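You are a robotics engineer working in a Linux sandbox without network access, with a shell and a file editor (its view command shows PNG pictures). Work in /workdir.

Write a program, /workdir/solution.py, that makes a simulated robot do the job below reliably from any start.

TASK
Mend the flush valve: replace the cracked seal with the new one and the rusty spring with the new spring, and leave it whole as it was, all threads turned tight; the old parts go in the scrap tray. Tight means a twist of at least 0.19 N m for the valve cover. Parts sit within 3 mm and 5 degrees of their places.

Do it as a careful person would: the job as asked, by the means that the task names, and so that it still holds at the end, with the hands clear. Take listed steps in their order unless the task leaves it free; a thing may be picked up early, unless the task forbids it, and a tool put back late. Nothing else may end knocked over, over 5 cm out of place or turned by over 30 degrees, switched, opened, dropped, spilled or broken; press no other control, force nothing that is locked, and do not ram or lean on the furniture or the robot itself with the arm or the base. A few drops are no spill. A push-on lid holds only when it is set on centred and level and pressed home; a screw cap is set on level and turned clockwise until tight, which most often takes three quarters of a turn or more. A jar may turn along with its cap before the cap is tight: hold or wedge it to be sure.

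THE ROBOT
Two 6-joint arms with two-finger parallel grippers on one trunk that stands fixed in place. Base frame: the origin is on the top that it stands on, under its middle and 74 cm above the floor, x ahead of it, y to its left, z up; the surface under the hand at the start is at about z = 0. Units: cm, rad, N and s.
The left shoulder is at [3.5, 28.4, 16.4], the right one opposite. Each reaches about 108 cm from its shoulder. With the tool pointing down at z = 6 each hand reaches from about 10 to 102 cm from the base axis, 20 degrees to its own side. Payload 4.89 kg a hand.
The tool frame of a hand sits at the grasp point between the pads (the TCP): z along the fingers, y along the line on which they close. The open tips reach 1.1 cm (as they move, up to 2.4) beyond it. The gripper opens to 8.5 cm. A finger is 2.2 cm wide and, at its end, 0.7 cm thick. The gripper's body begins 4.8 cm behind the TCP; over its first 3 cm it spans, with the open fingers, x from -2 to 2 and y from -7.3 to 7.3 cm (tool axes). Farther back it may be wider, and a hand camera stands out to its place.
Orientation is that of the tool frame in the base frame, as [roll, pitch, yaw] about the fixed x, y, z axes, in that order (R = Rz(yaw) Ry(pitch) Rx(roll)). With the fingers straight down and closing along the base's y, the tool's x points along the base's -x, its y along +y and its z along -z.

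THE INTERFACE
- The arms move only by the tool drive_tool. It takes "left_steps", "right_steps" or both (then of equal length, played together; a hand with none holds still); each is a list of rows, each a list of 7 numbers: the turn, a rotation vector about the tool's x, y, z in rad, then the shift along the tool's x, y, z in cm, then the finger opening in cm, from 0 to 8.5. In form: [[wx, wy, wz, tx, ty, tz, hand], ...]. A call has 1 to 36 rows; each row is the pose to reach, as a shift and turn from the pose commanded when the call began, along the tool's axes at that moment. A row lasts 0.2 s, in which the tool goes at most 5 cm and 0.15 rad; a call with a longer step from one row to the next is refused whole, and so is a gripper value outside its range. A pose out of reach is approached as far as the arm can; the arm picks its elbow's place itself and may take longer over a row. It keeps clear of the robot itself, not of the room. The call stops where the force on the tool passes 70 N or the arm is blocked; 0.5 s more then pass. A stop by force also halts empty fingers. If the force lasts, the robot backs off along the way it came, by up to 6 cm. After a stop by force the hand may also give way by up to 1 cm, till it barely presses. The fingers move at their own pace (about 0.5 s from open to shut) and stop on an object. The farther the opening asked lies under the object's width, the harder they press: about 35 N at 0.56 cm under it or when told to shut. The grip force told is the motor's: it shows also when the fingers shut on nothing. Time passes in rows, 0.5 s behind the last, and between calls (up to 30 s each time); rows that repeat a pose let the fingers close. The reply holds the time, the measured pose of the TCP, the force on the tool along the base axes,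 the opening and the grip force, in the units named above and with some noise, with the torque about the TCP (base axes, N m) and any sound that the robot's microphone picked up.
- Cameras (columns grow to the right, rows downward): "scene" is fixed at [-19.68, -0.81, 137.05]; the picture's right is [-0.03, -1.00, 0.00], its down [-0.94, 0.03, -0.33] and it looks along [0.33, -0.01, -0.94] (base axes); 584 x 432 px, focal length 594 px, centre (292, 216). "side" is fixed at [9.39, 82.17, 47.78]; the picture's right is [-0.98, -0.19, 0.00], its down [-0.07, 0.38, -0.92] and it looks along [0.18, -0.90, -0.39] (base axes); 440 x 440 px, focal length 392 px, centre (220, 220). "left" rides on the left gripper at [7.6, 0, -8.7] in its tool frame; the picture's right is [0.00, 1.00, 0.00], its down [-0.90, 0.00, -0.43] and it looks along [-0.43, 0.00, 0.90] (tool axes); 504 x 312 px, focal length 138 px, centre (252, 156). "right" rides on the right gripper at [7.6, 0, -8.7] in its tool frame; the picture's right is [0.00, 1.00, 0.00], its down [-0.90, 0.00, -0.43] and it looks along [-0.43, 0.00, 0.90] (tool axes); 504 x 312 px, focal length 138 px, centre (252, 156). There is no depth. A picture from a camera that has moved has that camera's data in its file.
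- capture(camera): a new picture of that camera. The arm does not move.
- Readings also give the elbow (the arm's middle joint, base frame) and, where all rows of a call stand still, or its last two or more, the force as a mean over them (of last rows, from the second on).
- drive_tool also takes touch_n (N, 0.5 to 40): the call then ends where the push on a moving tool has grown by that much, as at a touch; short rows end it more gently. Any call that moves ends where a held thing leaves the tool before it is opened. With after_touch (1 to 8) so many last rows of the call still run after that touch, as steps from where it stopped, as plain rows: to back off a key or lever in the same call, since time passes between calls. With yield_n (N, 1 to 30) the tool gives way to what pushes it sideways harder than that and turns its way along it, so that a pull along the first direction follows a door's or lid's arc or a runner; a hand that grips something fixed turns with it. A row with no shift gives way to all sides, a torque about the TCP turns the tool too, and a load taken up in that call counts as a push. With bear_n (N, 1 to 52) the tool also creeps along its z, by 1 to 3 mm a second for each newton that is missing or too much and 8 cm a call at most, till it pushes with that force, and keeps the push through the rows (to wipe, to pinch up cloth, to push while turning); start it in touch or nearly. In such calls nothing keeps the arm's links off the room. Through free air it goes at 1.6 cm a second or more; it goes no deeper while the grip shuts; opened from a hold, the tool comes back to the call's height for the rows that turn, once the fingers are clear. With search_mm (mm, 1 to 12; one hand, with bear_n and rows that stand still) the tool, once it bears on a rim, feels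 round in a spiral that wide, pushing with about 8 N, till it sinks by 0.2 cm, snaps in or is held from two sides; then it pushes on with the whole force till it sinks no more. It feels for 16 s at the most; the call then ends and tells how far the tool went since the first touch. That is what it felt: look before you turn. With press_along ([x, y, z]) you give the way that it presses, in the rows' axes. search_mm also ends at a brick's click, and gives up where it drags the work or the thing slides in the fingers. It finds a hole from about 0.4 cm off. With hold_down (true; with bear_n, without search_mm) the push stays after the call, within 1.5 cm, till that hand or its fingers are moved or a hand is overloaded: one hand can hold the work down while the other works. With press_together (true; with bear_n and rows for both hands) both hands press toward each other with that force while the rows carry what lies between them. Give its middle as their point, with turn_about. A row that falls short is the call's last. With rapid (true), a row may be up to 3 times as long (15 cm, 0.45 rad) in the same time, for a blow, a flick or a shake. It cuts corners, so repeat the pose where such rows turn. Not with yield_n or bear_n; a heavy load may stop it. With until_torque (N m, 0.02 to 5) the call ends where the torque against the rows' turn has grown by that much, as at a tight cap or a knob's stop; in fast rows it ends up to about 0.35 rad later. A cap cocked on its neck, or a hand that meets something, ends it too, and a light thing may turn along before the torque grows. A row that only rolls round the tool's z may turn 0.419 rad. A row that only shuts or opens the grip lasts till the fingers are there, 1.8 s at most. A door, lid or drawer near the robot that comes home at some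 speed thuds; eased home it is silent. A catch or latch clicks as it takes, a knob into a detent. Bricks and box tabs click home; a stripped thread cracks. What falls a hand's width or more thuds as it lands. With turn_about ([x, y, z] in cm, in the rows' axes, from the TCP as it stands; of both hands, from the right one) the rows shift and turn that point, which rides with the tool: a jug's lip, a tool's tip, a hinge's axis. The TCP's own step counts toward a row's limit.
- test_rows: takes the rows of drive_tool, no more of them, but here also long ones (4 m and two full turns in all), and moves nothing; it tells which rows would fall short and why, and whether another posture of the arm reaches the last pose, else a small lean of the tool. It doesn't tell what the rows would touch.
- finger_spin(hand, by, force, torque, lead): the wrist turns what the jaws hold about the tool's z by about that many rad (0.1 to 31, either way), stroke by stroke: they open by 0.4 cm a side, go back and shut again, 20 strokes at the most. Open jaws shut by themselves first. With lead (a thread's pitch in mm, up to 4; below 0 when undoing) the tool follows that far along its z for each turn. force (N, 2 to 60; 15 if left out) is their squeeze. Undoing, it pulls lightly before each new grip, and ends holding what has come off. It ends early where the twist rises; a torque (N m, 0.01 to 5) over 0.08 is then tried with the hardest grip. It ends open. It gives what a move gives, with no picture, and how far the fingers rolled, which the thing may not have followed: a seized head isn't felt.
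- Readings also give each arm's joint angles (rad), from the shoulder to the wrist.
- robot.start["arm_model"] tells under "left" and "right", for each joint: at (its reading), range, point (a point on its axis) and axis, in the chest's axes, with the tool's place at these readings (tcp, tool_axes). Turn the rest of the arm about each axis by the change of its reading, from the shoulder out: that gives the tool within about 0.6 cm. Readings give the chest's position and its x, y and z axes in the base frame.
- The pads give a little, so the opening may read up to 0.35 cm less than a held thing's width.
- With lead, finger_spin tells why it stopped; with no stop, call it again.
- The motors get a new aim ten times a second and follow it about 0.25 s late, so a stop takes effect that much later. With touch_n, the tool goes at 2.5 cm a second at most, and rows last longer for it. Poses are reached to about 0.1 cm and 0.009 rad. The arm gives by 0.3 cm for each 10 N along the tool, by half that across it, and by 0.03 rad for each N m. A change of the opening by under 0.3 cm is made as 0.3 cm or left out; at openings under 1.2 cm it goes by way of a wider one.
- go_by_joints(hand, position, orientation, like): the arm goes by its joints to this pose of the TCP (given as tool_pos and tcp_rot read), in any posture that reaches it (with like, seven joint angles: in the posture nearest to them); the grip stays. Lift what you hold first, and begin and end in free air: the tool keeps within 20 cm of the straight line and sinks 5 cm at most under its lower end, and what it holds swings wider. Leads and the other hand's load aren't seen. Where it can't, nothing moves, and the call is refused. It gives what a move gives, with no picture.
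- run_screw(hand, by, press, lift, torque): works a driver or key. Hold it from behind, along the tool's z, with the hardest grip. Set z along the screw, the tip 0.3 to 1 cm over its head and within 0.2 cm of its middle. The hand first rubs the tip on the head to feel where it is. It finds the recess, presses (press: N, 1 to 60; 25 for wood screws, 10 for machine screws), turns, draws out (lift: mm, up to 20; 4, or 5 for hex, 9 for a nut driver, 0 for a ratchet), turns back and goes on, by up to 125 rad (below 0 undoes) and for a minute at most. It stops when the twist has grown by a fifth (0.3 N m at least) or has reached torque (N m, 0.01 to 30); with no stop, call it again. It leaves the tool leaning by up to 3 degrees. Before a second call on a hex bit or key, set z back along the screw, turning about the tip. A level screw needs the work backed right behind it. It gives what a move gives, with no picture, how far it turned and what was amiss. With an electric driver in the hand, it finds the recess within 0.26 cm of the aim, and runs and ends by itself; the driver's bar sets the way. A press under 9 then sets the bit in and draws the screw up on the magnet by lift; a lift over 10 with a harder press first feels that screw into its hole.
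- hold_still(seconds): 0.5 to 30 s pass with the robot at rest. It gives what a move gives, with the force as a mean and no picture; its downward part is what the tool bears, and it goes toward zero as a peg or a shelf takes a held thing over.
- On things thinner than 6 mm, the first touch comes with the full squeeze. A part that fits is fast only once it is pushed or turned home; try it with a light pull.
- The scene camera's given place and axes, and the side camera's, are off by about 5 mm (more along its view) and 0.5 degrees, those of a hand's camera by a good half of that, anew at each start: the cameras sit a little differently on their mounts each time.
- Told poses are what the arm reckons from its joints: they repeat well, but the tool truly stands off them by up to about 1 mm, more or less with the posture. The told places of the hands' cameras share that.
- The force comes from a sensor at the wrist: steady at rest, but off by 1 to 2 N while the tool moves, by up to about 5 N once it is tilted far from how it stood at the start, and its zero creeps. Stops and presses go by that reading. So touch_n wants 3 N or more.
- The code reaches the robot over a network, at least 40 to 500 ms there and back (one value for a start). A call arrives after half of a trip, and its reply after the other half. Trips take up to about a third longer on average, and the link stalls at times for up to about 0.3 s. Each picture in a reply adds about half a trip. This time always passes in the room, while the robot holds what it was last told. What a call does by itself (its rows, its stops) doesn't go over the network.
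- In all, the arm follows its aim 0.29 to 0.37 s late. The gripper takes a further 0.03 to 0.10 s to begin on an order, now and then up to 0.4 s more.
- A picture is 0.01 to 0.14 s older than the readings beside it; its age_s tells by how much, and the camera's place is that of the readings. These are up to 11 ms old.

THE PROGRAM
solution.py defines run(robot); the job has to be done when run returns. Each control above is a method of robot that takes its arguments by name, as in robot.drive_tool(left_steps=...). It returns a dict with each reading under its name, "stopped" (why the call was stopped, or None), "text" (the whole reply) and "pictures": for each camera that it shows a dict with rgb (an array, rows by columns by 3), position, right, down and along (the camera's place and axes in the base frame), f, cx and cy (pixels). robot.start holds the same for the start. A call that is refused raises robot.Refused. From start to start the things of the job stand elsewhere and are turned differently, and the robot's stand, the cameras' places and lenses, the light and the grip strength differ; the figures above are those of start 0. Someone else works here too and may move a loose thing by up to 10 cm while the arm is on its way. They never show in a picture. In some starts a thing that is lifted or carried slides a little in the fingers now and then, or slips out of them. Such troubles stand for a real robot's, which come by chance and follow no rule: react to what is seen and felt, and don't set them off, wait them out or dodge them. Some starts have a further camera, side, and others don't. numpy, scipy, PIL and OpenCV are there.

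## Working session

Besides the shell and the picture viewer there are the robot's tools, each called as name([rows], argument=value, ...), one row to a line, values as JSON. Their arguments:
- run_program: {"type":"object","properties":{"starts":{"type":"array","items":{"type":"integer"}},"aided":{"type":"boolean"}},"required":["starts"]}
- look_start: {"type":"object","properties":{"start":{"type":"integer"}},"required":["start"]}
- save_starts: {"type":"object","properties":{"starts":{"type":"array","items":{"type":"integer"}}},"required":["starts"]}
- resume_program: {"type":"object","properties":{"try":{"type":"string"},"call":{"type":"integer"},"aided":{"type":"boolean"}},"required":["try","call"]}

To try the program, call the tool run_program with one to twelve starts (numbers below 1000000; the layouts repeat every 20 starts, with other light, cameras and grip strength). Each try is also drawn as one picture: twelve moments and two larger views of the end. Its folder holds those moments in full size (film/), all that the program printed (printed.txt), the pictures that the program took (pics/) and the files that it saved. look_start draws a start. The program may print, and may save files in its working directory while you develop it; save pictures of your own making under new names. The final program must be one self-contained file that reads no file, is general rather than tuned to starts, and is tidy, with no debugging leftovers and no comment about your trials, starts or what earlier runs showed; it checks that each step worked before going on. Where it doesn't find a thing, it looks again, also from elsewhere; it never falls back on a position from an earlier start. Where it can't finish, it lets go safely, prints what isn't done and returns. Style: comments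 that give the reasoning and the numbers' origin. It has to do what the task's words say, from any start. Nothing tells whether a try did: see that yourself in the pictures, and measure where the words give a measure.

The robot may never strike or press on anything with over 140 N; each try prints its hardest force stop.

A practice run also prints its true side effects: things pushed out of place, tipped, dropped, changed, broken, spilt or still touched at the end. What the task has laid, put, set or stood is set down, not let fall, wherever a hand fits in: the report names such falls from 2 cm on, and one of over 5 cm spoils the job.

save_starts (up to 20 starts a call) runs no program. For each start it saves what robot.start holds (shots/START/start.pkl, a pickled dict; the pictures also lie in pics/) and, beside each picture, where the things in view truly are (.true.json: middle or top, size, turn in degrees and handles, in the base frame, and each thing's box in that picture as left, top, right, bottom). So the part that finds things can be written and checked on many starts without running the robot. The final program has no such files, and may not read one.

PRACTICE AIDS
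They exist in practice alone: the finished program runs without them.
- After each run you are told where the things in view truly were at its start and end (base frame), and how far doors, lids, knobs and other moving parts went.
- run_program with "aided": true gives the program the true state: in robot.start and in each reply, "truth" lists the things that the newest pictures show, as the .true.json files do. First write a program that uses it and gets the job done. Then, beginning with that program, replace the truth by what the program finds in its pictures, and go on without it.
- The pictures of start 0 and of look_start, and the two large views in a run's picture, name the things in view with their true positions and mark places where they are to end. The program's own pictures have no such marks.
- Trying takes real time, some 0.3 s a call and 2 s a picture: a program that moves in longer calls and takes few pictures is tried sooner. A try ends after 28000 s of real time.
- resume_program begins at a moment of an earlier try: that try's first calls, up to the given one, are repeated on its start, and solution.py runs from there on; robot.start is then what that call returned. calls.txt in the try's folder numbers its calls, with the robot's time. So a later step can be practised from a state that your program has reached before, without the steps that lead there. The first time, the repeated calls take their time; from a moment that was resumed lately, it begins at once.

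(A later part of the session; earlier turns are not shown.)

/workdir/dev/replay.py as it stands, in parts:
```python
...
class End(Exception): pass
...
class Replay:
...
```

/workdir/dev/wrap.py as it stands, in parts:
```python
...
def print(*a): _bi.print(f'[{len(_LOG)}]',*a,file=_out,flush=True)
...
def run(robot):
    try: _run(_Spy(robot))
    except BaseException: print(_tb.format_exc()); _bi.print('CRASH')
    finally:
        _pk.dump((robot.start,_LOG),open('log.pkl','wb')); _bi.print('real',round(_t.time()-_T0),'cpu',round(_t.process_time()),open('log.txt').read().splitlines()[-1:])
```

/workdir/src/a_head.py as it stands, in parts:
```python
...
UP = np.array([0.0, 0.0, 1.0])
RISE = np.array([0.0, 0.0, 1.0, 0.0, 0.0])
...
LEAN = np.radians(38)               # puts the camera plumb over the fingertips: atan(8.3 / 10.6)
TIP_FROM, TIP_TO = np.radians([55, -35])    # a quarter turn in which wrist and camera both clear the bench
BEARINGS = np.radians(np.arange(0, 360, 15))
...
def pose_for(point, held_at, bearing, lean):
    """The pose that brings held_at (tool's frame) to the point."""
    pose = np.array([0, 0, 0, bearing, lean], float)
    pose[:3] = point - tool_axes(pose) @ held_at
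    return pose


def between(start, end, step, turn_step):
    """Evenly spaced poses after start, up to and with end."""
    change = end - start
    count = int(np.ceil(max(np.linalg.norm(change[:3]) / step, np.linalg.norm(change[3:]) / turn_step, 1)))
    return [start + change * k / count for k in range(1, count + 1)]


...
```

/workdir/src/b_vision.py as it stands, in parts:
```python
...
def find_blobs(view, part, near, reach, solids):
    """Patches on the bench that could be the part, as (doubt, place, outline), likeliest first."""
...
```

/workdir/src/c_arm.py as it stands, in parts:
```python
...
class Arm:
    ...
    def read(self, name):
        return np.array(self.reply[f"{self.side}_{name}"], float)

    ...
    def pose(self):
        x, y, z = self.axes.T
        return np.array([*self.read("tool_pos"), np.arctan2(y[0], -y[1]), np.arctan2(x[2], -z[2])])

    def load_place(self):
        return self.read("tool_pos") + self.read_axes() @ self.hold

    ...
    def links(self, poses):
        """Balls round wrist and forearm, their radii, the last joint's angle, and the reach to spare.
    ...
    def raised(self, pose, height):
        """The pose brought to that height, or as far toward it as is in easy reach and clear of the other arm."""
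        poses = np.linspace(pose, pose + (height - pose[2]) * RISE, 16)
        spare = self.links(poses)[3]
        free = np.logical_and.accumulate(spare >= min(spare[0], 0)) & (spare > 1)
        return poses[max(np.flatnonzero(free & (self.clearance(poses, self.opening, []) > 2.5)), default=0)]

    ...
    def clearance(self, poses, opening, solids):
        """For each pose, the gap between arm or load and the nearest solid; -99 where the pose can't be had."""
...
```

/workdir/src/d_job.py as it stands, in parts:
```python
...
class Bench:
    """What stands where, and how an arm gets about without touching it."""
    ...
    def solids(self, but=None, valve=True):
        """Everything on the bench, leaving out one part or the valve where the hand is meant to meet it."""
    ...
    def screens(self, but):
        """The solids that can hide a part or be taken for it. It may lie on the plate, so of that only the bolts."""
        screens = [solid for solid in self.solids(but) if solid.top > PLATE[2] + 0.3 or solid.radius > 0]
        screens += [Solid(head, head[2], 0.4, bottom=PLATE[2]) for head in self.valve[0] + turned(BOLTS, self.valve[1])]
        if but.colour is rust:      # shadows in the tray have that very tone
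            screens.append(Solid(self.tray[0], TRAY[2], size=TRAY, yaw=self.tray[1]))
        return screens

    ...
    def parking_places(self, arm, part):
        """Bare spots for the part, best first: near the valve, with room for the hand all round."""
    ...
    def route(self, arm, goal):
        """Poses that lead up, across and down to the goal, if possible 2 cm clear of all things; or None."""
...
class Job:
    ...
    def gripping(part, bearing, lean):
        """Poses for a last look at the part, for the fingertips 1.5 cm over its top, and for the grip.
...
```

run_program(starts=[40,41,42,44,45,46,28,29,30,34,55,32], aided=true)

```text
start 40: the program ran to its end; ended at 349 s after 180 calls; force stops 0; side effects: none; picture: runs/019_start40/film.png
truly, at the start (base frame, cm): new seal middle [9.9, -20.9, 0.5], turned 164.0 degrees; new spring middle [16.2, -30.9, 1.0], turned -36.0 degrees; valve cover middle [19.3, 0.0, 11.5], turned -90.0 degrees; push button middle [19.3, 0.0, 17.6], turned -90.0 degrees; scrap top [22.8, 27.0, 0.4], turned -90.0 degrees; leaflet middle [44.5, -13.8, 13.3], turned -108.0 degrees
truly, at the end (base frame, cm): new seal middle [9.9, -20.9, 0.5], turned 164.0 degrees; piston middle [19.3, 0.0, 10.2], turned -90.0 degrees; strainer middle [19.3, 0.0, 11.5], turned -95.0 degrees; new spring middle [16.2, -30.9, 1.0], turned -36.0 degrees; spring retainer middle [17.0, 13.1, 0.5], turned -152.0 degrees; valve cover middle [31.0, 9.0, 4.2], turned 110.0 degrees; push button middle [19.9, -14.0, 1.2], turned -90.0 degrees; cracked seal middle [19.3, 0.0, 9.0], turned -90.0 degrees; rusty spring middle [22.8, 23.3, 1.3], turned 180.0 degrees; scrap top [22.8, 27.0, 0.4], turned -90.0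 degrees
real 390 cpu 51 ['[180] Not done: the strainer to the bench, the piston to the bench, the cracked seal to the tray, the new seal to the stem, the piston to the stem, the strainer to the stem, the new spring to the stem, the spring retainer to the stem, the valve cover to the stem, the push button to the stem']

start 41: the program ran to its end; ended at 793 s after 413 calls; force stops 0; side effects: none; picture: runs/019_start41/film.png
truly, at the start (base frame, cm): new seal middle [10.0, -22.8, 0.5], turned 114.0 degrees; new spring middle [29.9, -14.7, 1.0], turned 59.0 degrees; valve cover middle [24.3, -5.0, 11.5], turned -90.0 degrees; push button middle [24.3, -5.0, 17.6], turned -90.0 degrees; scrap top [27.8, 22.0, 0.4], turned -90.0 degrees; leaflet middle [58.8, -12.0, 13.3], turned -91.0 degrees
truly, at the end (base frame, cm): new seal middle [24.3, -4.9, 9.0], turned -124.0 degrees; new spring middle [24.4, -4.9, 13.0], turned 178.0 degrees; valve cover middle [24.3, -5.0, 11.5], turned -9.0 degrees; push button middle [24.3, -5.0, 17.6], turned -90.0 degrees; cracked seal middle [27.4, 23.0, 0.9], turned -180.0 degrees; rusty spring middle [27.8, 18.5, 1.4], turned -134.0 degrees; scrap top [27.8, 22.0, 0.4], turned -90.0 degrees
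real 844 cpu 8 ['[413] The valve is mended.']

start 42: the program ran to its end; ended at 621 s after 376 calls; force stops 0; side effects: none; picture: runs/019_start42/film.png
truly, at the start (base frame, cm): new seal middle [34.9, -26.9, 0.5], turned 67.0 degrees; new spring middle [22.5, -40.6, 1.0], turned 78.0 degrees; valve cover middle [24.3, -15.0, 11.5], turned -90.0 degrees; push button middle [24.3, -15.0, 17.6], turned -90.0 degrees; scrap top [27.8, 12.0, 0.4], turned -90.0 degrees; leaflet middle [58.0, -16.8, 13.3], turned -82.0 degrees
truly, at the end (base frame, cm): new seal middle [24.3, -14.9, 9.0], turned -173.0 degrees; valve cover middle [24.3, -15.0, 11.5], turned 92.0 degrees; push button middle [24.3, -15.0, 17.6], turned -104.0 degrees; cracked seal middle [27.7, 14.3, 0.9], turned -164.0 degrees; rusty spring middle [27.8, 8.2, 1.4], turned -162.0 degrees; scrap top [27.8, 12.0, 0.4], turned -90.0 degrees
real 728 cpu 8 ['[376] The valve is mended.']

start 44: the program ran to its end; ended at 285 s after 114 calls; force stops 0; side effects: none; picture: runs/019_start44/film.png
truly, at the start (base frame, cm): new seal middle [20.3, -23.4, 0.5], turned 17.0 degrees; new spring middle [24.5, -14.3, 1.0], turned 16.0 degrees; valve cover middle [19.3, 0.0, 11.5], turned -90.0 degrees; push button middle [19.3, 0.0, 17.6], turned -90.0 degrees; scrap top [22.8, 27.0, 0.4], turned -90.0 degrees; leaflet middle [50.6, 12.2, 13.3], turned -74.0 degrees
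truly, at the end (base frame, cm): new seal middle [20.3, -23.4, 0.5], turned 17.0 degrees; piston middle [19.3, 0.0, 10.2], turned -90.0 degrees; strainer middle [19.3, 0.1, 11.5], turned -91.0 degrees; new spring middle [24.5, -14.3, 1.0], turned 16.0 degrees; spring retainer middle [15.9, 13.0, 0.5], turned -152.0 degrees; valve cover middle [35.9, -18.9, 4.2], turned 74.0 degrees; push button middle [26.9, 13.0, 1.2], turned -90.0 degrees; cracked seal middle [19.3, 0.0, 9.0], turned -90.0 degrees; rusty spring middle [22.4, 23.4, 1.4], turned -121.0 degrees; scrap top [22.8, 27.0, 0.4], turned -90.0 degrees
real 344 cpu 57 ['[114] Not done: the strainer to the bench, the piston to the bench, the cracked seal to the tray, the new seal to the stem, the piston to the stem, the strainer to the stem, the new spring to the stem, the spring retainer to the stem, the valve cover to the stem, the push button to the stem']

start 45: the program ran to its end; ended at 1154 s after 936 calls; force stops 0; side effects: none; picture: runs/019_start45/film.png
truly, at the start (base frame, cm): new seal middle [10.3, 9.6, 0.5], turned -32.0 degrees; new spring middle [5.0, -16.3, 1.0], turned -67.0 degrees; valve cover middle [19.3, 0.0, 11.5], turned -90.0 degrees; push button middle [19.3, 0.0, 17.6], turned -90.0 degrees; scrap top [22.8, 27.0, 0.4], turned -90.0 degrees; leaflet middle [58.6, -4.7, 13.3], turned -79.0 degrees
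truly, at the end (base frame, cm): new seal middle [19.3, 0.1, 9.0], turned -106.0 degrees; piston middle [19.3, 0.1, 10.2], turned -15.0 degrees; strainer middle [19.3, 0.1, 11.5], turned -14.0 degrees; new spring middle [19.4, 0.1, 13.0], turned 23.0 degrees; spring retainer middle [19.3, 0.1, 14.5], turned -1.0 degrees; valve cover middle [-5.7, -34.5, 2.7], turned -101.0 degrees; push button middle [19.0, -14.1, 1.2], turned -90.0 degrees; cracked seal middle [23.0, 24.6, 0.9], turned -59.0 degrees; rusty spring middle [23.0, 31.1, 1.4], turned -58.0 degrees; scrap top [22.8, 27.0, 0.4], turned -90.0 degrees
real 1183 cpu 23 ['[936] Not done: the valve cover to the stem, the push button to the stem']

start 46: the program ran to its end; ended at 627 s after 385 calls; force stops 0; side effects: none; picture: runs/019_start46/film.png
truly, at the start (base frame, cm): new seal middle [23.6, -16.8, 0.5], turned -63.0 degrees; new spring middle [13.3, -19.3, 1.0], turned 30.0 degrees; valve cover middle [19.3, -5.0, 11.5], turned -90.0 degrees; push button middle [19.3, -5.0, 17.6], turned -90.0 degrees; scrap top [22.8, 22.0, 0.4], turned -90.0 degrees; leaflet middle [51.2, 1.3, 13.3], turned -78.0 degrees
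truly, at the end (base frame, cm): new seal middle [19.3, -5.0, 9.0], turned 38.0 degrees; new spring middle [19.4, -5.0, 13.0], turned 1.0 degrees; valve cover middle [19.3, -5.0, 11.5], turned 107.0 degrees; push button middle [19.3, -5.0, 17.6], turned -90.0 degrees; cracked seal middle [22.8, 24.2, 0.9], turned 120.0 degrees; rusty spring middle [22.8, 18.7, 1.4], turned -122.0 degrees; scrap top [22.8, 22.0, 0.4], turned -90.0 degrees
real 724 cpu 8 ['[385] The valve is mended.']

start 28: the program ran to its end; ended at 825 s after 550 calls; force stops 0; side effects: none; picture: runs/019_start28/film.png
truly, at the start (base frame, cm): new seal middle [21.5, -12.4, 0.5], turned 113.0 degrees; new spring middle [9.0, -7.3, 1.0], turned -109.0 degrees; valve cover middle [19.3, 0.0, 11.5], turned -90.0 degrees; push button middle [19.3, 0.0, 17.6], turned -90.0 degrees; scrap top [22.8, 27.0, 0.4], turned -90.0 degrees; leaflet middle [58.3, 11.0, 13.3], turned -96.0 degrees
truly, at the end (base frame, cm): new seal middle [19.4, 0.0, 9.0], turned -81.0 degrees; piston middle [19.3, 0.1, 10.2], turned -89.0 degrees; strainer middle [19.3, 0.1, 11.5], turned -90.0 degrees; spring retainer middle [21.0, 13.0, 0.5], turned 150.0 degrees; valve cover middle [35.0, -15.0, 4.2], turned 74.0 degrees; push button middle [30.0, 12.0, 1.2], turned -90.0 degrees; cracked seal middle [22.5, 29.0, 0.9], turned 135.0 degrees; rusty spring middle [22.8, 23.4, 1.4], turned -105.0 degrees; scrap top [22.8, 27.0, 0.4], turned -90.0 degrees; scrap tray middle [22.8, 27.0, 1.5], turned -90.0 degrees
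real 939 cpu 88 ['[550] Not done: the new spring to the stem, the spring retainer to the stem, the valve cover to the stem, the push button to the stem']

start 29: the program ran to its end; ended at 629 s after 364 calls; force stops 0; side effects: none; picture: runs/019_start29/film.png
truly, at the start (base frame, cm): new seal middle [39.1, -16.9, 0.5], turned 71.0 degrees; new spring middle [30.2, -29.1, 1.0], turned -147.0 degrees; valve cover middle [24.3, -15.0, 11.5], turned -90.0 degrees; push button middle [24.3, -15.0, 17.6], turned -90.0 degrees; scrap top [27.8, 12.0, 0.4], turned -90.0 degrees; leaflet middle [57.9, -12.5, 13.3], turned -87.0 degrees
truly, at the end (base frame, cm): new seal middle [24.3, -15.0, 9.0], turned 161.0 degrees; new spring middle [24.4, -15.0, 13.0], turned -42.0 degrees; valve cover middle [24.3, -15.0, 11.5], turned 95.0 degrees; push button middle [24.3, -15.0, 17.6], turned -90.0 degrees; cracked seal middle [27.7, 14.5, 0.9], turned -164.0 degrees; rusty spring middle [27.6, 7.4, 1.3], turned -179.0 degrees; scrap top [27.8, 12.0, 0.4], turned -90.0 degrees
real 742 cpu 7 ['[364] The valve is mended.']

start 30: the program ran to its end; ended at 581 s after 349 calls; force stops 0; side effects: none; picture: runs/019_start30/film.png
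truly, at the start (base frame, cm): new seal middle [13.3, -15.0, 0.5], turned -151.0 degrees; new spring middle [30.6, -9.6, 1.0], turned -150.0 degrees; valve cover middle [24.3, -5.0, 11.5], turned -90.0 degrees; push button middle [24.3, -5.0, 17.6], turned -90.0 degrees; scrap top [27.8, 22.0, 0.4], turned -90.0 degrees; leaflet middle [57.9, -3.1, 13.3], turned -83.0 degrees
truly, at the end (base frame, cm): new seal middle [24.3, -5.0, 9.0], turned -6.0 degrees; piston middle [24.4, -5.0, 10.2], turned -82.0 degrees; strainer middle [24.3, -5.0, 11.5], turned 60.0 degrees; new spring middle [30.6, -9.6, 1.0], turned -150.0 degrees; spring retainer middle [26.7, 7.0, 0.5], turned -118.0 degrees; valve cover middle [38.0, -18.0, 4.2], turned 84.0 degrees; push button middle [24.1, -19.1, 1.2], turned -90.0 degrees; cracked seal middle [28.7, 23.4, 0.9], turned -104.0 degrees; rusty spring middle [27.6, 18.6, 1.4], turned -134.0 degrees; scrap top [27.8, 22.1, 0.4], turned -90.0 degrees
real 647 cpu 10 ['[349] Not done: the new spring to the stem, the spring retainer to the stem, the valve cover to the stem, the push button to the stem']

start 34: the program ran to its end; ended at 591 s after 342 calls; force stops 0; side effects: none; picture: runs/019_start34/film.png
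truly, at the start (base frame, cm): new seal middle [18.7, -9.9, 0.5], turned 37.0 degrees; new spring middle [9.0, -3.5, 1.0], turned 73.0 degrees; valve cover middle [19.3, 5.0, 11.5], turned -90.0 degrees; push button middle [19.3, 5.0, 17.6], turned -90.0 degrees; scrap top [22.8, 32.0, 0.4], turned -90.0 degrees; leaflet middle [54.4, 10.6, 13.3], turned -106.0 degrees
truly, at the end (base frame, cm): new seal middle [19.3, 5.0, 9.0], turned -9.0 degrees; new spring middle [19.3, 5.1, 13.0], turned -2.0 degrees; valve cover middle [19.3, 5.0, 11.5], turned 68.0 degrees; push button middle [19.3, 5.0, 17.6], turned -120.0 degrees; cracked seal middle [23.0, 29.6, 0.9], turned -59.0 degrees; rusty spring middle [23.3, 35.8, 1.4], turned 17.0 degrees; scrap top [22.8, 32.0, 0.4], turned -90.0 degrees
real 713 cpu 7 ['[342] The valve is mended.']

start 55: the program ran to its end; ended at 714 s after 379 calls; force stops 0; side effects: none; picture: runs/019_start55/film.png
truly, at the start (base frame, cm): new seal middle [5.0, 11.4, 0.5], turned 12.0 degrees; new spring middle [21.3, -7.3, 1.0], turned -84.0 degrees; valve cover middle [14.3, 5.0, 11.5], turned -90.0 degrees; push button middle [14.3, 5.0, 17.6], turned -90.0 degrees; scrap top [17.8, 32.0, 0.4], turned -90.0 degrees
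truly, at the end (base frame, cm): new seal middle [14.3, 5.0, 9.0], turned 29.0 degrees; valve cover middle [14.3, 5.0, 11.5], turned 63.0 degrees; push button middle [14.3, 5.0, 17.6], turned -120.0 degrees; cracked seal middle [17.6, 31.0, 0.9], turned -60.0 degrees; rusty spring middle [17.7, 35.8, 1.4], turned -60.0 degrees; scrap top [17.8, 32.0, 0.4], turned -90.0 degrees
real 782 cpu 8 ['[379] The valve is mended.']

start 32: the program ran to its end; ended at 632 s after 403 calls; force stops 0; side effects: none; picture: runs/019_start32/film.png
truly, at the start (base frame, cm): new seal middle [9.3, -26.6, 0.5], turned 174.0 degrees; new spring middle [44.4, -13.5, 1.0], turned -155.0 degrees; valve cover middle [24.3, 5.0, 11.5], turned -90.0 degrees; push button middle [24.3, 5.0, 17.6], turned -90.0 degrees; scrap top [27.8, 32.0, 0.4], turned -90.0 degrees; leaflet middle [50.0, 17.5, 13.3], turned -89.0 degrees
truly, at the end (base frame, cm): new seal middle [24.3, 5.1, 9.0], turned -125.0 degrees; piston middle [24.3, 5.1, 10.2], turned 135.0 degrees; strainer middle [24.3, 5.1, 11.5], turned -2.0 degrees; new spring middle [24.3, 5.1, 13.0], turned -5.0 degrees; spring retainer middle [24.3, 5.1, 14.5], turned -89.0 degrees; valve cover middle [24.3, 5.0, 11.5], turned 107.0 degrees; push button middle [24.3, 5.0, 17.7], turned -75.0 degrees; cracked seal middle [28.1, 31.4, 0.9], turned -45.0 degrees; rusty spring middle [28.1, 35.7, 1.4], turned -45.0 degrees; scrap top [27.8, 32.0, 0.4], turned -90.0 degrees
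real 702 cpu 8 ['[403] The valve is mended.']
```

```bash
cd /workdir; for s in 40 44 45 28 30; do echo == $s; grep -h "Setback\|DROP\|Giving\|mended\|Error\| s: " runs/019_start$s/log.txt | cut -c1-150; done; for s in 41 42 46 29 34 55 32; do echo == $s; grep -h "Setback\|DROP\|Giving\|mended\|Error" runs/019_start$s/log.txt | cut -c1-150; done
```

```text
== 40
[31] 42 s: the push button is on the bench.
[61] 112 s: the valve cover is on the bench.
[68] Setback: there is no room for the spring retainer.
[69] Setback: there is no room for the spring retainer.
[99] 174 s: the spring retainer is on the bench.
[108] DROP rusty spring [23.2  8.  21.8  1.6  0.7]
[110] Setback: the rusty spring has slipped out of the fingers.
[124] Setback: the left hand has no room to grip the rusty spring.
[157] 264 s: the rusty spring is in the tray.
[164] Setback: there is no room for the strainer.
[165] Setback: there is no room for the strainer.
[166] Setback: there is no room for the strainer.
[167] Setback: there is no room for the strainer.
[168] Setback: there is no room for the strainer.
[169] Setback: there is no room for the strainer.
[170] Setback: there is no room for the strainer.
[171] Setback: there is no room for the strainer.
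[172] Setback: there is no room for the strainer.
[173] Setback: there is no room for the strainer.
[173] Giving up: the strainer can't be brought to the bench.
[174] Setback: there is no room for the strainer.
== 44
[31] 46 s: the push button is on the bench.
[61] 121 s: the valve cover is on the bench.
[72] 144 s: the spring retainer is on the bench.
[91] 184 s: the rusty spring is in the tray.
[98] Setback: there is no room for the strainer.
[99] Setback: there is no room for the strainer.
[100] Setback: there is no room for the strainer.
[101] Setback: there is no room for the strainer.
[102] Setback: there is no room for the strainer.
[103] Setback: there is no room for the strainer.
[104] Setback: there is no room for the strainer.
[105] Setback: there is no room for the strainer.
[106] Setback: there is no room for the strainer.
[107] Setback: there is no room for the strainer.
[107] Giving up: the strainer can't be brought to the bench.
[108] Setback: there is no room for the strainer.
== 45
[31] 44 s: the push button is on the bench.
[61] 117 s: the valve cover is on the bench.
[72] 139 s: the spring retainer is on the bench.
[111] 199 s: the rusty spring is in the tray.
[122] 225 s: the strainer is on the bench.
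[133] 252 s: the piston is on the bench.
[152] 286 s: the cracked seal is in the tray.
[166] Setback: the left arm fell short of a pose.
[197] 368 s: the new seal is on the stem.
[218] 401 s: the piston is on the stem.
[239] 432 s: the strainer is on the stem.
[261] 466 s: the new spring is on the stem.
[282] 502 s: the spring retainer is on the stem.
[296] DROP valve cover [26.6 -5.9 33.6 -1.8 -0. ]
[298] Setback: the valve cover has slipped out of the fingers.
[470] Setback: the right arm can't look where it should.
[623] Setback: the left arm can't look where it should.
[794] Setback: the right arm can't look where it should.
[924] Setback: the left arm can't look where it should.
[926] Setback: the left arm finds no clear way.
[928] Setback: the left arm finds no clear way.
[930] Setback: the left arm finds no clear way.
[932] Setback: the left arm finds no clear way.
[934] Setback: the left arm finds no clear way.
[934] Giving up: the valve cover can't be brought to the stem.
[936] Setback: the left arm finds no clear way.
== 28
[31] 45 s: the push button is on the bench.
[61] 119 s: the valve cover is on the bench.
[72] 144 s: the spring retainer is on the bench.
[91] 184 s: the rusty spring is in the tray.
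[102] 211 s: the strainer is on the bench.
[113] 238 s: the piston is on the bench.
[132] 275 s: the cracked seal is in the tray.
[153] 315 s: the new seal is on the stem.
[174] 351 s: the piston is on the stem.
[195] 386 s: the strainer is on the stem.
[209] DROP new spring [15.6 -4.1 21.9  3.8  0.7]
[211] Setback: the new spring has slipped out of the fingers.
[313] Setback: the right arm can't look where it should.
[451] Setback: the left arm fell short of a pose.
[543] Setback: the right arm can't look where it should.
[544] Setback: the right arm finds no clear way.
[545] Setback: the right arm finds no clear way.
[546] Setback: the right arm finds no clear way.
[547] Setback: the right arm finds no clear way.
[548] Setback: the right arm finds no clear way.
[549] Setback: the right arm finds no clear way.
[549] Giving up: the new spring can't be brought to the stem.
[550] Setback: the right arm finds no clear way.
== 30
[31] 41 s: the push button is on the bench.
[61] 109 s: the valve cover is on the bench.
[72] 129 s: the spring retainer is on the bench.
[91] 161 s: the rusty spring is in the tray.
[100] DROP strainer [20.5  2.1 25.8 -1.3  0.7]
[102] Setback: the strainer has slipped out of the fingers.
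[112] 191 s: the strainer is on the bench.
[123] 216 s: the piston is on the bench.
[132] DROP cracked seal [30.9  9.9 23.1 -1.8  0.7]
[134] Setback: the cracked seal has slipped out of the fingers.
[168] 282 s: the cracked seal is in the tray.
[189] 317 s: the new seal is on the stem.
[211] 358 s: the piston is on the stem.
[232] 399 s: the strainer is on the stem.
[248] Setback: the right hand has no room to grip the new spring.
[273] Setback: the left hand has no room to grip the new spring.
[282] Setback: the right hand has no room to grip the new spring.
[291] Setback: the left hand has no room to grip the new spring.
[300] Setback: the right hand has no room to grip the new spring.
[309] Setback: the left hand has no room to grip the new spring.
[318] Setback: the right hand has no room to grip the new spring.
[327] Setback: the left hand has no room to grip the new spring.
[336] Setback: the right hand has no room to grip the new spring.
[345] Setback: the left hand has no room to grip the new spring.
[345] Giving up: the new spring can't be brought to the stem.
== 41
[59] DROP valve cover [ 29.1 -16.   33.6  -0.3  -0. ]
[61] Setback: the valve cover has slipped out of the fingers.
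[413] The valve is mended.
== 42
[29] DROP push button [28.2 -8.5 25.6  2.   0. ]
[31] Setback: the push button has slipped out of the fingers.
[306] DROP push button [22.6 -9.1 25.6 -0.7 -0. ]
[308] Setback: the push button has slipped out of the fingers.
[317] Setback: the fingers shut to 0.8 cm, so they haven't got the push button.
[376] The valve is mended.
== 46
[70] DROP spring retainer [18.1  2.1 25.9 -1.4  0.7]
[72] Setback: the spring retainer has slipped out of the fingers.
[156] DROP new seal [ 22.7 -10.7  25.8   4.2   0.7]
[158] Setback: the new seal has slipped out of the fingers.
[199] DROP piston [26.4 -2.8 25.7 -1.4  0.7]
[201] Setback: the piston has slipped out of the fingers.
[385] The valve is mended.
== 29
[81] DROP rusty spring [25.5  4.4 21.6 -0.9  0.7]
[83] Setback: the rusty spring has slipped out of the fingers.
[277] DROP valve cover [ 30.1 -27.5  33.6  -1.2  -0. ]
[279] Setback: the valve cover has slipped out of the fingers.
[364] The valve is mended.
== 34
[342] The valve is mended.
== 55
[207] Setback: the piston has slipped out of the fingers.
[379] The valve is mended.
== 32
[202] Setback: the left arm can't look where it should.
[403] The valve is mended.
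```

```bash
cd /workdir && cat dev/replay.py; cat dev/pic.py; cat dev/show.py; ls dev; ls shots | tr '\n' ' '
```

```text
# Replays a try's logged replies into the current source, to debug the perception and planning offline.
import pickle,glob,sys
exec(''.join(open(f).read() for f in sorted(glob.glob('src/*.py'))))
np.set_printoptions(precision=2,suppress=True,linewidth=200)
class End(Exception): pass
def load(d):
    s,L=pickle.load(open(f'runs/{d}/log.pkl','rb'))
    for e in L:
        for p in e['o']['pictures'].values(): p['rgb']=cv2.imdecode(p['rgb'],1)
    return s,L
class Replay:
    class Refused(Exception): pass
    def __init__(s,d): s.start,s.L=load(d); s.k=0
    def __getattr__(s,n):
        def call(**kw):
            while n!='test_rows' and s.k<len(s.L) and s.L[s.k]['n']=='test_rows': s.k+=1
            if s.k>=len(s.L): raise End('log ends')
            if n=='test_rows' and s.L[s.k]['n']!=n: return dict(text='')
            e=s.L[s.k]; s.k+=1
            if e['n']!=n: raise End(f'diverged at {s.k}: {n} vs {e["n"]}')
            return dict(e['o'],text=' '.join(e['o']))
        return call
if __name__=='__main__':
    r=Replay(sys.argv[1])
    try: run(r)
    except End as e: print(e)
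# pic.py cols scale crop(l,t,r,b|-|c) RUN:call ...  -> pics/m.png
import pickle,sys,os,numpy as np,cv2
if os.path.exists('pics/m.png'): os.remove('pics/m.png')
cols,sc,crop=int(sys.argv[1]),float(sys.argv[2]),sys.argv[3]
if crop=='c': crop='217,152,287,222'
C={}; ims=[]; run=None
for a in sys.argv[4:]:
    if ':' in a: run,a=a.split(':')
    if run not in C: C[run]=pickle.load(open(f'runs/{run}/log.pkl','rb'))[1]
    im=cv2.imdecode(list(C[run][int(a)-1]['o']['pictures'].values())[0]['rgb'],1)[...,::-1]
    if crop!='-': l,t,r,b=map(int,crop.split(',')); im=im[t:b,l:r]
    im=cv2.resize(np.ascontiguousarray(im),None,fx=sc,fy=sc,interpolation=cv2.INTER_CUBIC)
    cv2.putText(im,f'{run[-7:]}:{a}',(2,10),0,0.35,(0,255,255)); ims.append(im)
h=max(i.shape[0] for i in ims); w=max(i.shape[1] for i in ims)
M=np.zeros((h*((len(ims)+cols-1)//cols),w*cols,3),np.uint8)
for k,i in enumerate(ims): M[k//cols*h:k//cols*h+i.shape[0],k%cols*w:k%cols*w+i.shape[1]]=i
cv2.imwrite('pics/m.png',M); print(M.shape)
# show.py RUN from to thing : one line per call of a try's log
import pickle,sys,numpy as np
np.set_printoptions(precision=2,suppress=True,linewidth=250)
s,L=pickle.load(open(f'runs/{sys.argv[1]}/log.pkl','rb'))
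a,b=int(sys.argv[2]),int(sys.argv[3]); names=sys.argv[4:]
f=lambda v,n=2:'('+' '.join(f'{x:.{n}f}' for x in v)+')'
for k,e in list(enumerate(L,1))[a-1:b]:
    o=e['o']
    if e['n']=='test_rows': continue
    T=' '.join(f"{t['name'][:9]}{f(t.get('centre',t.get('top')),1)}{t.get('yaw',0):.0f}" for t in o.get('truth',[]) if any(n in t['name'] for n in names))
    if e['n']=='capture': print(k,'capture',e['kw']['camera'],'/'.join(e['st'][1:]),T); continue
    sd='left' if 'left_steps' in e['kw'] or e['kw'].get('hand')=='left' else 'right'
    kw={x:y for x,y in e['kw'].items() if 'steps' not in x}
    extra={x:y for x,y in o.items() if not x.startswith(('left_','right_','chest','stopped')) and x not in('stopped','time_s','truth','pictures') and 'allow' not in x}
    print(k,f"{o['time_s']:.0f}s",'/'.join(e['st'][-2:]),' '.join(f'{x}={y}' for x,y in kw.items() if x!='press_along'),f(o[sd+'_tool_pos']),f"y{o[sd+'_tcp_rot'][2]:.2f}",'F'+f(o[sd+'_wrist_force'],1),'T'+f(o[sd+'_torque']),'g',o[sd+'_finger_gap'],o[sd+'_gripper_force'],(o['stopped'] or '').replace('stopped in ','STOP ').replace(' (right hand)','').replace('the force on the tool changed by as much as was asked','touch').split('; the commanded')[0][:170],str(extra)[:150] if extra else '',T)
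a1.py
a2.py
base.py
e1.py
e2.py
e3.py
e4.py
e5.py
e6.py
ed.py
fake.py
mont.py
pic.py
replay.py
samples.pkl
samples.py
samples2.pkl
show.py
slides.py
t1.py
t2.py
tests.py
wrap.py
x1.py
x2.py
x3.py
x4.py
0 1 10 11 12 13 14 15 16 17 18 19 2 3 4 5 6 7 8 9 
```

View /workdir/runs/019_start44/film.png

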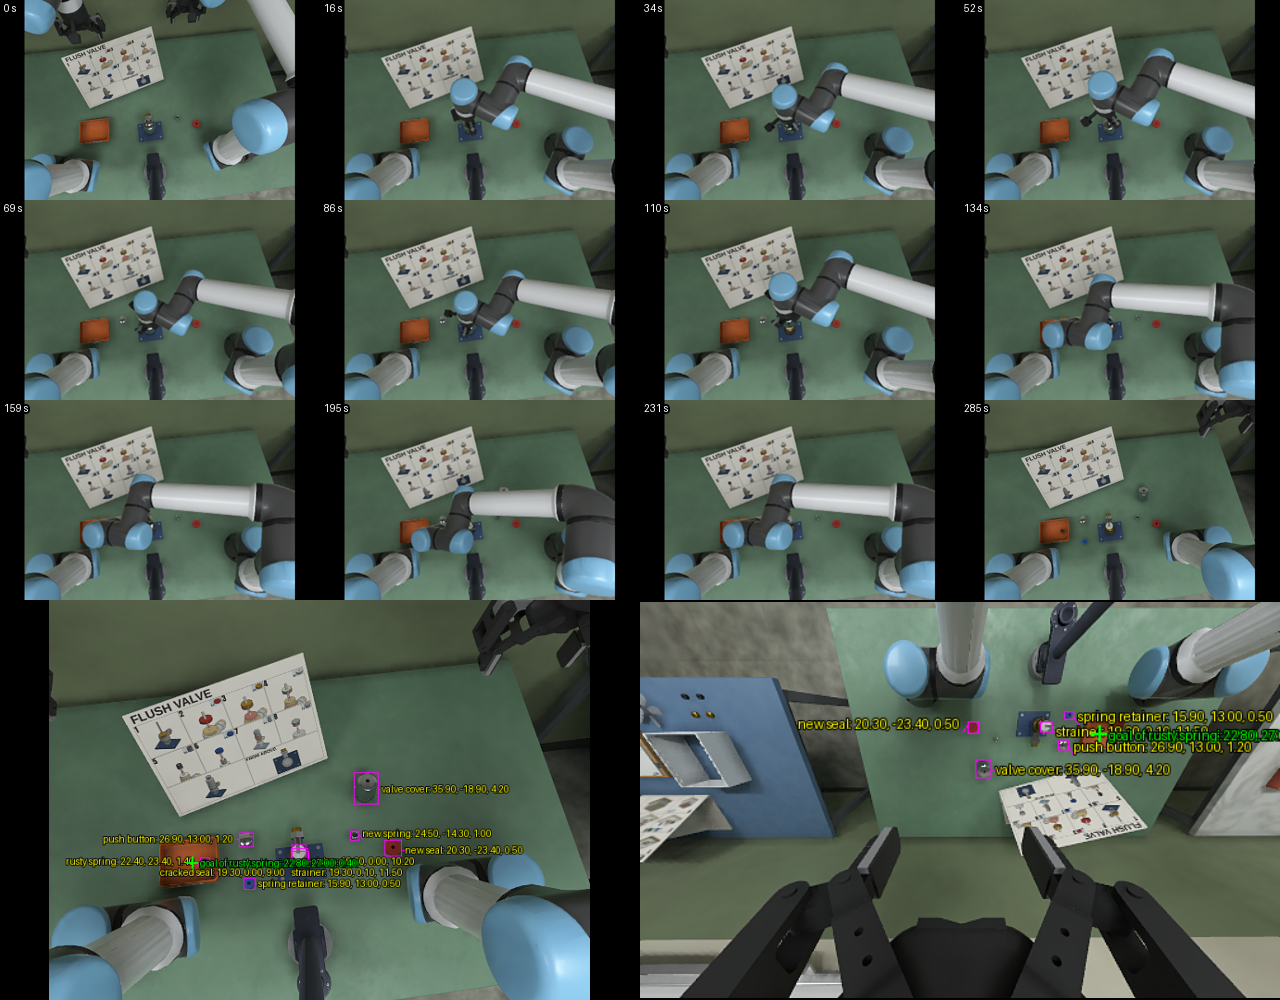

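```bash
cd /workdir && cat > /tmp/r1.py <<'E'
import sys
exec(open('dev/replay.py').read().split("if __name__")[0])
r=Replay(sys.argv[1]); name=sys.argv[2]
op=Job.park
def park(self,turns=0):
    arm,part,b=self.arm,self.arm.load,self.bench
    if part.name==name:
        print('arm',arm.side,'pose',arm.pose,'leaflet',b.leaflet,'wall',arm.wall_behind,'twist',arm.links(arm.pose[None])[2:])
        for place in b.parking_places(arm,part):
            out=[]
            for bearing in BEARINGS:
                poses=[pose_for(place+z*UP,arm.hold,bearing,arm.pose[4]) for z in (4,0)]
                dense=np.array(poses[:1]+[p for a,c in zip(poses,poses[1:]) for p in between(a,c,2.5,0.3)])
                over=np.array([poses[0]+rise*RISE for rise in np.arange(0,max(22-poses[0][2],1),4)])
                gap=arm.clearance(np.vstack([dense,over]),part.opening,b.solids()).min(); sp=arm.links(dense)[3].min()
                if gap>0.15 and sp>1.5: out.append(f"{np.degrees(bearing):.0f}:{gap:.1f}/{'R' if b.route(arm,poses[0]) else '-'}")
            print(place,out)
        im=np.uint8(b.bare)*255
        cv2.imwrite('pics/m.png',cv2.resize(im[::-1,::-1],None,fx=4,fy=4,interpolation=0))
        raise End('done')
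    return op(self,turns)
Job.park=park
try: run(r)
except End as e: print(e)
E
timeout 300 python /tmp/r1.py 019_start44 strainer | grep -v "^  "; timeout 300 python /tmp/r1.py 019_start40 "spring retainer" | grep -v "^  "
```

```text
46 s: the push button is on the bench.
121 s: the valve cover is on the bench.
144 s: the spring retainer is on the bench.
184 s: the rusty spring is in the tray.
arm right pose [19.04  0.64 21.74 -1.05  0.66] leaflet (array([48., 11.,  0.]), np.float64(0.3144395102393196)) wall False twist (array([-0.75]), array([23.03]))
[ 16. -14.   0.] ['0:2.4/-', '135:2.6/-', '150:3.1/-', '165:3.7/-', '180:3.6/-', '195:3.6/-', '210:2.8/-', '225:0.4/-', '300:0.4/-', '345:2.5/-']
[35. -5.  0.] ['15:0.2/-', '60:2.2/-', '75:0.7/-', '120:1.7/-', '135:2.3/-', '150:2.2/-', '240:1.2/-', '255:2.8/-', '270:2.0/-', '285:0.8/-']
[32.  5.  0.] ['105:0.2/-', '120:1.0/-', '135:1.9/-', '150:2.0/-', '240:1.1/-', '255:2.6/-', '270:2.7/-', '285:2.5/-', '300:1.8/-', '315:0.8/-']
[ 31. -10.   0.] ['0:2.6/-', '15:3.2/-', '180:0.2/-', '195:1.7/-', '210:2.3/-', '225:3.1/-', '240:1.7/-', '255:0.8/-', '270:1.0/-']
[ 32. -32.   0.] ['90:3.0/-', '105:7.0/-', '120:7.8/-', '135:7.5/-', '150:6.6/-', '165:5.7/-', '180:4.4/-', '195:2.9/-', '210:2.0/-', '225:1.7/-', '270:0.2/-', '285:1.9/-', '300:2.2/-']
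[ 37. -11.   0.] ['240:1.2/-', '255:2.8/-', '270:3.2/-', '285:3.1/-', '300:0.8/-', '345:0.9/-']
done
42 s: the push button is on the bench.
112 s: the valve cover is on the bench.
arm right pose [18.89  0.58 21.79 -1.05  0.66] leaflet (array([ 43., -13.,   0.]), np.float64(5.969306286700948)) wall False twist (array([-0.75]), array([23.05]))
[17. 13.  0.] ['180:0.8/-', '195:2.0/-', '210:2.0/-', '225:2.3/-', '240:2.7/-', '255:1.5/-']
[ 27. -12.   0.] ['0:2.2/-', '15:1.6/-', '105:1.4/-', '240:1.8/-', '345:1.5/-']
[23. 13.  0.] ['225:0.5/-', '240:1.3/-', '255:2.2/-', '270:2.7/-']
[ 23. -20.   0.] ['120:1.1/-', '210:0.6/-', '225:0.7/-', '240:0.8/-', '255:0.9/-', '300:1.1/-', '315:1.7/-', '330:1.1/-']
[12. 17.  0.] ['90:0.4/-', '165:0.8/-', '180:2.5/-', '195:1.6/-', '210:0.7/-']
[ 12. -11.   0.] ['0:2.6/-', '15:2.5/-', '135:1.5/-', '150:2.5/-', '165:2.2/-', '180:2.2/-', '195:1.2/-', '345:0.6/-']
done
```

```bash
cd /workdir && cat > /tmp/r2.py <<'E'
import sys
exec(open('dev/replay.py').read().split("if __name__")[0])
r=Replay(sys.argv[1]); name=sys.argv[2]
op=Job.park
def park(self,turns=0):
    arm,part,b=self.arm,self.arm.load,self.bench
    if part.name==name:
        print('arm',arm.side,'pose',arm.pose,'hold',arm.hold,arm.load_place())
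        for dz in (-10,-5,0,2,4,8,12,16,20):
            p=arm.pose+dz*RISE
            S=b.solids(); o=arm.other; 
            arm.other=[]
            g=[arm.clearance([p],arm.opening,[s])[0] for s in S+o]; arm.other=o
            k=int(np.argmin(g)); s=(S+o)[k]
            print(dz,round(min(g),2),k,len(S),s.middle,s.top,s.radius,s.half,'other',np.round(g[-3:],2),'raised',arm.raised(arm.pose,p[2]))
        raise End('done')
    return op(self,turns)
Job.park=park
try: run(r)
except End as e: print(e)
E
timeout 300 python /tmp/r2.py 019_start44 strainer | grep -v "^  "; timeout 300 python /tmp/r2.py 019_start40 "spring retainer" | grep -v "^  "
```

```text
46 s: the push button is on the bench.
121 s: the valve cover is on the bench.
144 s: the spring retainer is on the bench.
184 s: the rusty spring is in the tray.
arm right pose [19.04  0.64 21.74 -1.05  0.66] hold [-1.13  0.    2.55] [19.38  0.05 19.04]
-10 -4.34 8 28 [19.34 -0.03  0.  ] 15.7 2.9 [0. 0.] other [ 5.39  2.46 25.87] raised [19.04  0.64 21.74 -1.05  0.66]
-5 -3.18 8 28 [19.34 -0.03  0.  ] 15.7 2.9 [0. 0.] other [ 9.05  2.46 20.98] raised [19.04  0.64 21.74 -1.05  0.66]
0 -1.38 9 28 [19.34 -0.03  0.  ] 18.9 1.7 [0. 0.] other [12.44  2.46 16.13] raised [19.04  0.64 21.74 -1.05  0.66]
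2 0.62 9 28 [19.34 -0.03  0.  ] 18.9 1.7 [0. 0.] other [13.08  2.46 14.21] raised [19.04  0.64 21.74 -1.05  0.66]
4 2.46 29 28 [ 3.   27.99  0.  ] 64 7.0 [0. 0.] other [13.84  2.46 12.31] raised [19.04  0.64 21.74 -1.05  0.66]
8 2.46 29 28 [ 3.   27.99  0.  ] 64 7.0 [0. 0.] other [15.93  2.46  8.6 ] raised [19.04  0.64 21.74 -1.05  0.66]
12 2.46 29 28 [ 3.   27.99  0.  ] 64 7.0 [0. 0.] other [18.58  2.46  5.09] raised [19.04  0.64 21.74 -1.05  0.66]
16 2.08 30 28 [12.   34.99  0.  ] 99 7.0 [14.  7.] other [21.6   2.46  2.08] raised [19.04  0.64 21.74 -1.05  0.66]
20 0.41 30 28 [12.   34.99  0.  ] 99 7.0 [14.  7.] other [24.88  2.46  0.41] raised [19.04  0.64 21.74 -1.05  0.66]
done
42 s: the push button is on the bench.
112 s: the valve cover is on the bench.
arm right pose [18.89  0.58 21.79 -1.05  0.66] hold [-1.08 -0.    2.63] [19.29 -0.09 19.06]
-10 -4.03 8 26 [19.4  -0.01  0.  ] 15.7 2.9 [0. 0.] other [ 5.39  2.41 25.86] raised [18.89  0.58 21.79 -1.05  0.66]
-5 -2.92 8 26 [19.4  -0.01  0.  ] 15.7 2.9 [0. 0.] other [ 9.06  2.41 20.96] raised [18.89  0.58 21.79 -1.05  0.66]
0 -1.12 9 26 [19.4  -0.01  0.  ] 18.9 1.7 [0. 0.] other [12.45  2.41 16.12] raised [18.89  0.58 21.79 -1.05  0.66]
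2 0.88 9 26 [19.4  -0.01  0.  ] 18.9 1.7 [0. 0.] other [13.09  2.41 14.2 ] raised [18.89  0.58 21.79 -1.05  0.66]
4 2.41 27 26 [ 3.   27.99  0.  ] 64 7.0 [0. 0.] other [13.85  2.41 12.3 ] raised [18.89  0.58 21.79 -1.05  0.66]
8 2.41 27 26 [ 3.   27.99  0.  ] 64 7.0 [0. 0.] other [15.94  2.41  8.59] raised [18.89  0.58 21.79 -1.05  0.66]
12 2.41 27 26 [ 3.   27.99  0.  ] 64 7.0 [0. 0.] other [18.6   2.41  5.09] raised [18.89  0.58 21.79 -1.05  0.66]
16 2.1 28 26 [12.   34.99  0.  ] 99 7.0 [14.  7.] other [21.63  2.41  2.1 ] raised [18.89  0.58 21.79 -1.05  0.66]
20 0.45 28 26 [12.   34.99  0.  ] 99 7.0 [14.  7.] other [24.91  2.41  0.45] raised [18.89  0.58 21.79 -1.05  0.66]
done
```

```bash
cd /workdir && cat dev/fake.py; cat dev/ed.py; cat > /tmp/r3.py <<'E'
import sys
exec(open('dev/replay.py').read().split("if __name__")[0])
r=Replay(sys.argv[1]); name=sys.argv[2]
op=Job.pick_up
def pick_up(self,part,*a):
    arm,b=self.arm,self.bench
    if part.name==name:
        print('arm',arm.side,'pose',arm.pose,'place',part.place,part.turns,part.lying,'pipe',b.pipe_sides,b.valve)
        for p in b.parts: print(p.name,p.where,p.place,p.sure)
        for lean in (LEAN,0,LEAN/2,TIP_FROM):
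            out=[]
            for bearing in BEARINGS:
                poses=self.gripping(part,bearing,lean)
                dense=np.array(poses[:1]+[p for a,c in zip(poses,poses[1:]) for p in between(a,c,2.5,0.3)])
                over=np.array([poses[0]+rise*RISE for rise in np.arange(0,max(22-poses[0][2],1),4)])
                out.append(arm.clearance(np.vstack([dense,over]),part.opening,b.solids(part)).min())
            print(lean,np.round(out,1))
        raise End('done')
    return op(self,part,*a)
Job.pick_up=pick_up
try: run(r)
except End as e: print(e)
E
timeout 300 python /tmp/r3.py 019_start30 "new spring" | grep -v "^  "; python dev/show.py 019_start30 236 250 "new spr" | cut -c1-200
```

```text
# A kinematic stand-in for the robot, to catch slips in the planning code without spending simulator time.
import pickle,json,time,sys,glob
exec(''.join(open(f).read() for f in sorted(glob.glob('src/*.py'))))
CUR=lambda:j.steps[0][0]
class Fake:
    class Refused(Exception): pass
    def __init__(s,k):
        s.start=pickle.load(open(f'shots/{k}/start.pkl','rb')); s.o={a:b for a,b in s.start.items()}; s.n=0
    def drive_tool(s,**kw):
        side='left' if 'left_steps' in kw else 'right'; rows=np.array(kw[side+'_steps']); assert len(rows)<=36
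        d=np.diff(np.vstack([np.zeros(7),rows]),axis=0); assert np.linalg.norm(d[:,3:6],axis=1).max()<=5
        Rs=Rotation.from_rotvec(np.vstack([np.zeros(3),rows[:,:3]])); w=(Rs[:-1].inv()*Rs[1:]).as_rotvec()
        assert np.linalg.norm(w,axis=1).max()<=(0.419 if abs(w[:,:2]).max()<1e-6 else 0.15)
        R=Rotation.from_euler('xyz',s.o[side+'_tcp_rot']); o=dict(s.o)
        o[side+'_tool_pos']=s.o[side+'_tool_pos']+R.apply(rows[-1,3:6]); o[side+'_tcp_rot']=(R*Rs[-1]).as_euler('xyz')
        o[side+'_finger_gap']=rows[-1,6] or CUR().width; o['time_s']+=0.2*len(rows)+0.7; s.n+=1
        fn=[sys._getframe(i).f_code.co_name for i in range(1,6)]
        o['stopped']='touch' if ('lower_onto' in fn or (kw.get('touch_n')==4 and 'fit_button' in fn) or 'until_torque' in kw) else None
        o[side+'_torque']=[0,0,0.5*(rows[-1,6]==0)]; s.o=o; return o
    def test_rows(s,**kw): assert len(list(kw.values())[0])<=36; return dict(text='')
if __name__=='__main__':
  for k in map(int,sys.argv[1:]):
    T={t['name']:t for t in json.load(open(f'shots/{k}/pics/000_scene.true.json'))['things']}
    r=Fake(k); j=Job(r); b=j.bench; t0=time.time()
    V=[View(r.start['pictures']['scene'])]+[a.view(r.start['pictures'][a.side]) for a in(j.arm,j.idle)]
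    b.leaflet=find_leaflet(V); b.valve=(at_height(T['valve cover']['centre'],0),np.pi/2); b.tray=(at_height(T['scrap']['top'],0),np.pi/2); b.pipe_sides=[-1 if k!=16 else 1]
    for v in V: b.bare|=mat(v.tones(b.ground))&v.shows(b.ground)
    for p in(j.new_seal,j.new_spring): p.place=at_height(T[p.name]['centre'],0); p.sure=True
    for a in(j.arm,j.idle): a.stems=(b.valve[0],)*2
    j.arm.wall_behind=j.idle.wall_behind=not b.leaflet or b.leaflet[0][0]<6
    if k==16: j.arm,j.idle=j.idle,j.arm
    Arm.look=lambda s:V[0]; Arm.learn=lambda *a:None; Bench.review=lambda *a:None
    Job.survey=lambda s:s.rest(s.idle); Job.locate=lambda s,p:s.look_down(p.place,25,p.lean) and p.place.__setitem__(2,b.floor(p.place)); Job.examine=lambda *a:None
    find_rectangle=lambda *a:b.tray; find_circle=lambda v,g,*a:(g,1)
    msgs=[]; _p=print; print=lambda *a:msgs.append(str(a[0]))
    parks=[]; rel=Arm.release
    def rr(s,w,*a):
        if w=='bench': parks.append(np.round(s.load_place()[:2]).astype(int).tolist())
        rel(s,w,*a)
    Arm.release=rr
    Job.fit_cover=lambda s:s.arm.release('stem')
    try: j.mend(); j.stand_down()
    except (GiveUp,Setback) as e: msgs.append('Setback GIVEUP '+str(e))
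    Arm.release=rel; print=_p
    print(k,j.arm.wall_behind,len(j.steps),'t',round(r.o['time_s']),'calls',r.n,'cpu',round(time.time()-t0),parks,[m for m in msgs if 'Setback' in m])
def sub(f,a,b):
    f={'a':'src/a_head.py','b':'src/b_vision.py','c':'src/c_arm.py','d':'src/d_job.py'}.get(f,f)
    s=open(f).read(); assert s.count(a)==1,(f,a,s.count(a)); open(f,'w').write(s.replace(a,b))
def span(f,a,b,new):
    f={'a':'src/a_head.py','b':'src/b_vision.py','c':'src/c_arm.py','d':'src/d_job.py'}.get(f,f)
    s=open(f).read(); assert s.count(a)==1,(f,a,s.count(a)); i=s.index(a); j=s.index(b,i+1) if b else len(s); open(f,'w').write(s[:i]+new+s[j:])
41 s: the push button is on the bench.
109 s: the valve cover is on the bench.
129 s: the spring retainer is on the bench.
161 s: the rusty spring is in the tray.
Setback: the strainer has slipped out of the fingers.
191 s: the strainer is on the bench.
216 s: the piston is on the bench.
diverged at 134: capture vs drive_tool
236 capture right attempt/fetch/locate/look_down/look new sprin(30.6 -9.6 1.0)-150
238 408s _mv/move  (27.19 31.82 25.37) y-2.36 F(-0.5 0.4 0.0) T(-0.09 -0.07 0.00) g 8.48 0.0   new sprin(30.6 -9.6 1.0)-150
239 409s settle/set_fingers  (27.19 31.82 25.37) y-2.36 F(-0.5 0.4 0.3) T(-0.09 -0.07 0.00) g 8.48 0.1   new sprin(30.6 -9.6 1.0)-150
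240 capture right attempt/fetch/locate/leads/look_down/look new sprin(30.6 -9.6 1.0)-150
243 capture scene attempt/fetch/locate/leads/fixed_views new sprin(30.6 -9.6 1.0)-150
244 capture side attempt/fetch/locate/leads/fixed_views new sprin(30.6 -9.6 1.0)-150
246 414s _mv/move  (31.36 -10.59 13.47) y3.14 F(0.1 1.5 1.0) T(-0.24 -0.14 0.16) g 8.48 0.0   new sprin(30.6 -9.6 1.0)-150
247 414s settle/set_fingers  (31.36 -10.58 13.48) y3.14 F(0.4 1.5 1.3) T(-0.25 -0.11 0.16) g 8.48 0.0   new sprin(30.6 -9.6 1.0)-150
248 capture right attempt/fetch/locate/look_down/look new sprin(30.6 -9.6 1.0)-150
249 416s _mv/move  (31.36 -10.58 13.48) y3.14 F(-0.1 1.8 1.5) T(-0.27 -0.19 0.18) g 8.48 0.1   new sprin(30.6 -9.6 1.0)-150
```

```bash
cd /workdir && cat > /tmp/r4.py <<'E'
import sys
exec(open('dev/replay.py').read().split("if __name__")[0])
r=Replay(sys.argv[1])
os_=Bench.sightings
def sg(self,views,part,near,reach):
    scr=self.screens(part)
    for k,v in enumerate(views):
        print(part.name,k,[(round(d,2),np.round(p[:2],1).tolist()) for d,p,_ in find_blobs(v,part,near,reach,scr)][:5])
    o=os_(self,views,part,near,reach); print('=>',np.round(o[:3],1).tolist())
    if part.name=='new spring': raise End('x')
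    return o
Bench.sightings=sg
try: run(r)
except End as e: print(e)
print([k for k,e in enumerate(r.L[:25],1) if e['n']=='capture'])
E
timeout 300 python /tmp/r4.py 019_start30; ls runs/019_start30/pics | head -8
```

```text
new seal 0 [(np.float64(0.2), [14.1, -14.7])]
new seal 1 [(np.float64(0.59), [13.2, -14.9])]
new seal 2 [(np.float64(0.25), [13.4, -14.8])]
new seal 3 [(np.float64(0.19), [13.2, -14.8])]
new seal 4 [(np.float64(0.34), [13.4, -14.8])]
=> [[13.2, -14.8, 0.0], [14.1, -14.7, 0.0], [13.4, -14.8, 0.0]]
new spring 0 [(np.float64(1.0), [31.9, -9.3])]
new spring 1 [(np.float64(0.49), [30.2, -9.5]), (np.float64(0.6), [14.1, -44.7])]
new spring 2 [(np.float64(0.4), [21.8, 26.5]), (np.float64(0.45), [30.6, -9.5]), (np.float64(0.58), [21.9, 19.1]), (np.float64(1.37), [12.1, -11.4])]
new spring 3 [(np.float64(1.23), [4.7, -4.4]), (np.float64(1.36), [6.8, -33.3]), (np.float64(1.43), [4.2, -29.3])]
new spring 4 [(np.float64(1.01), [30.9, -10.0]), (np.float64(1.24), [19.7, -3.7])]
=> [[21.8, 26.5, 0.0], [30.6, -9.5, 0.0], [30.2, -9.5, 0.0]]
x
[10, 13, 16, 19, 23]
000_left.json
000_left.png
000_right.json
000_right.png
000_scene.json
000_scene.png
000_side.json
000_side.png
```

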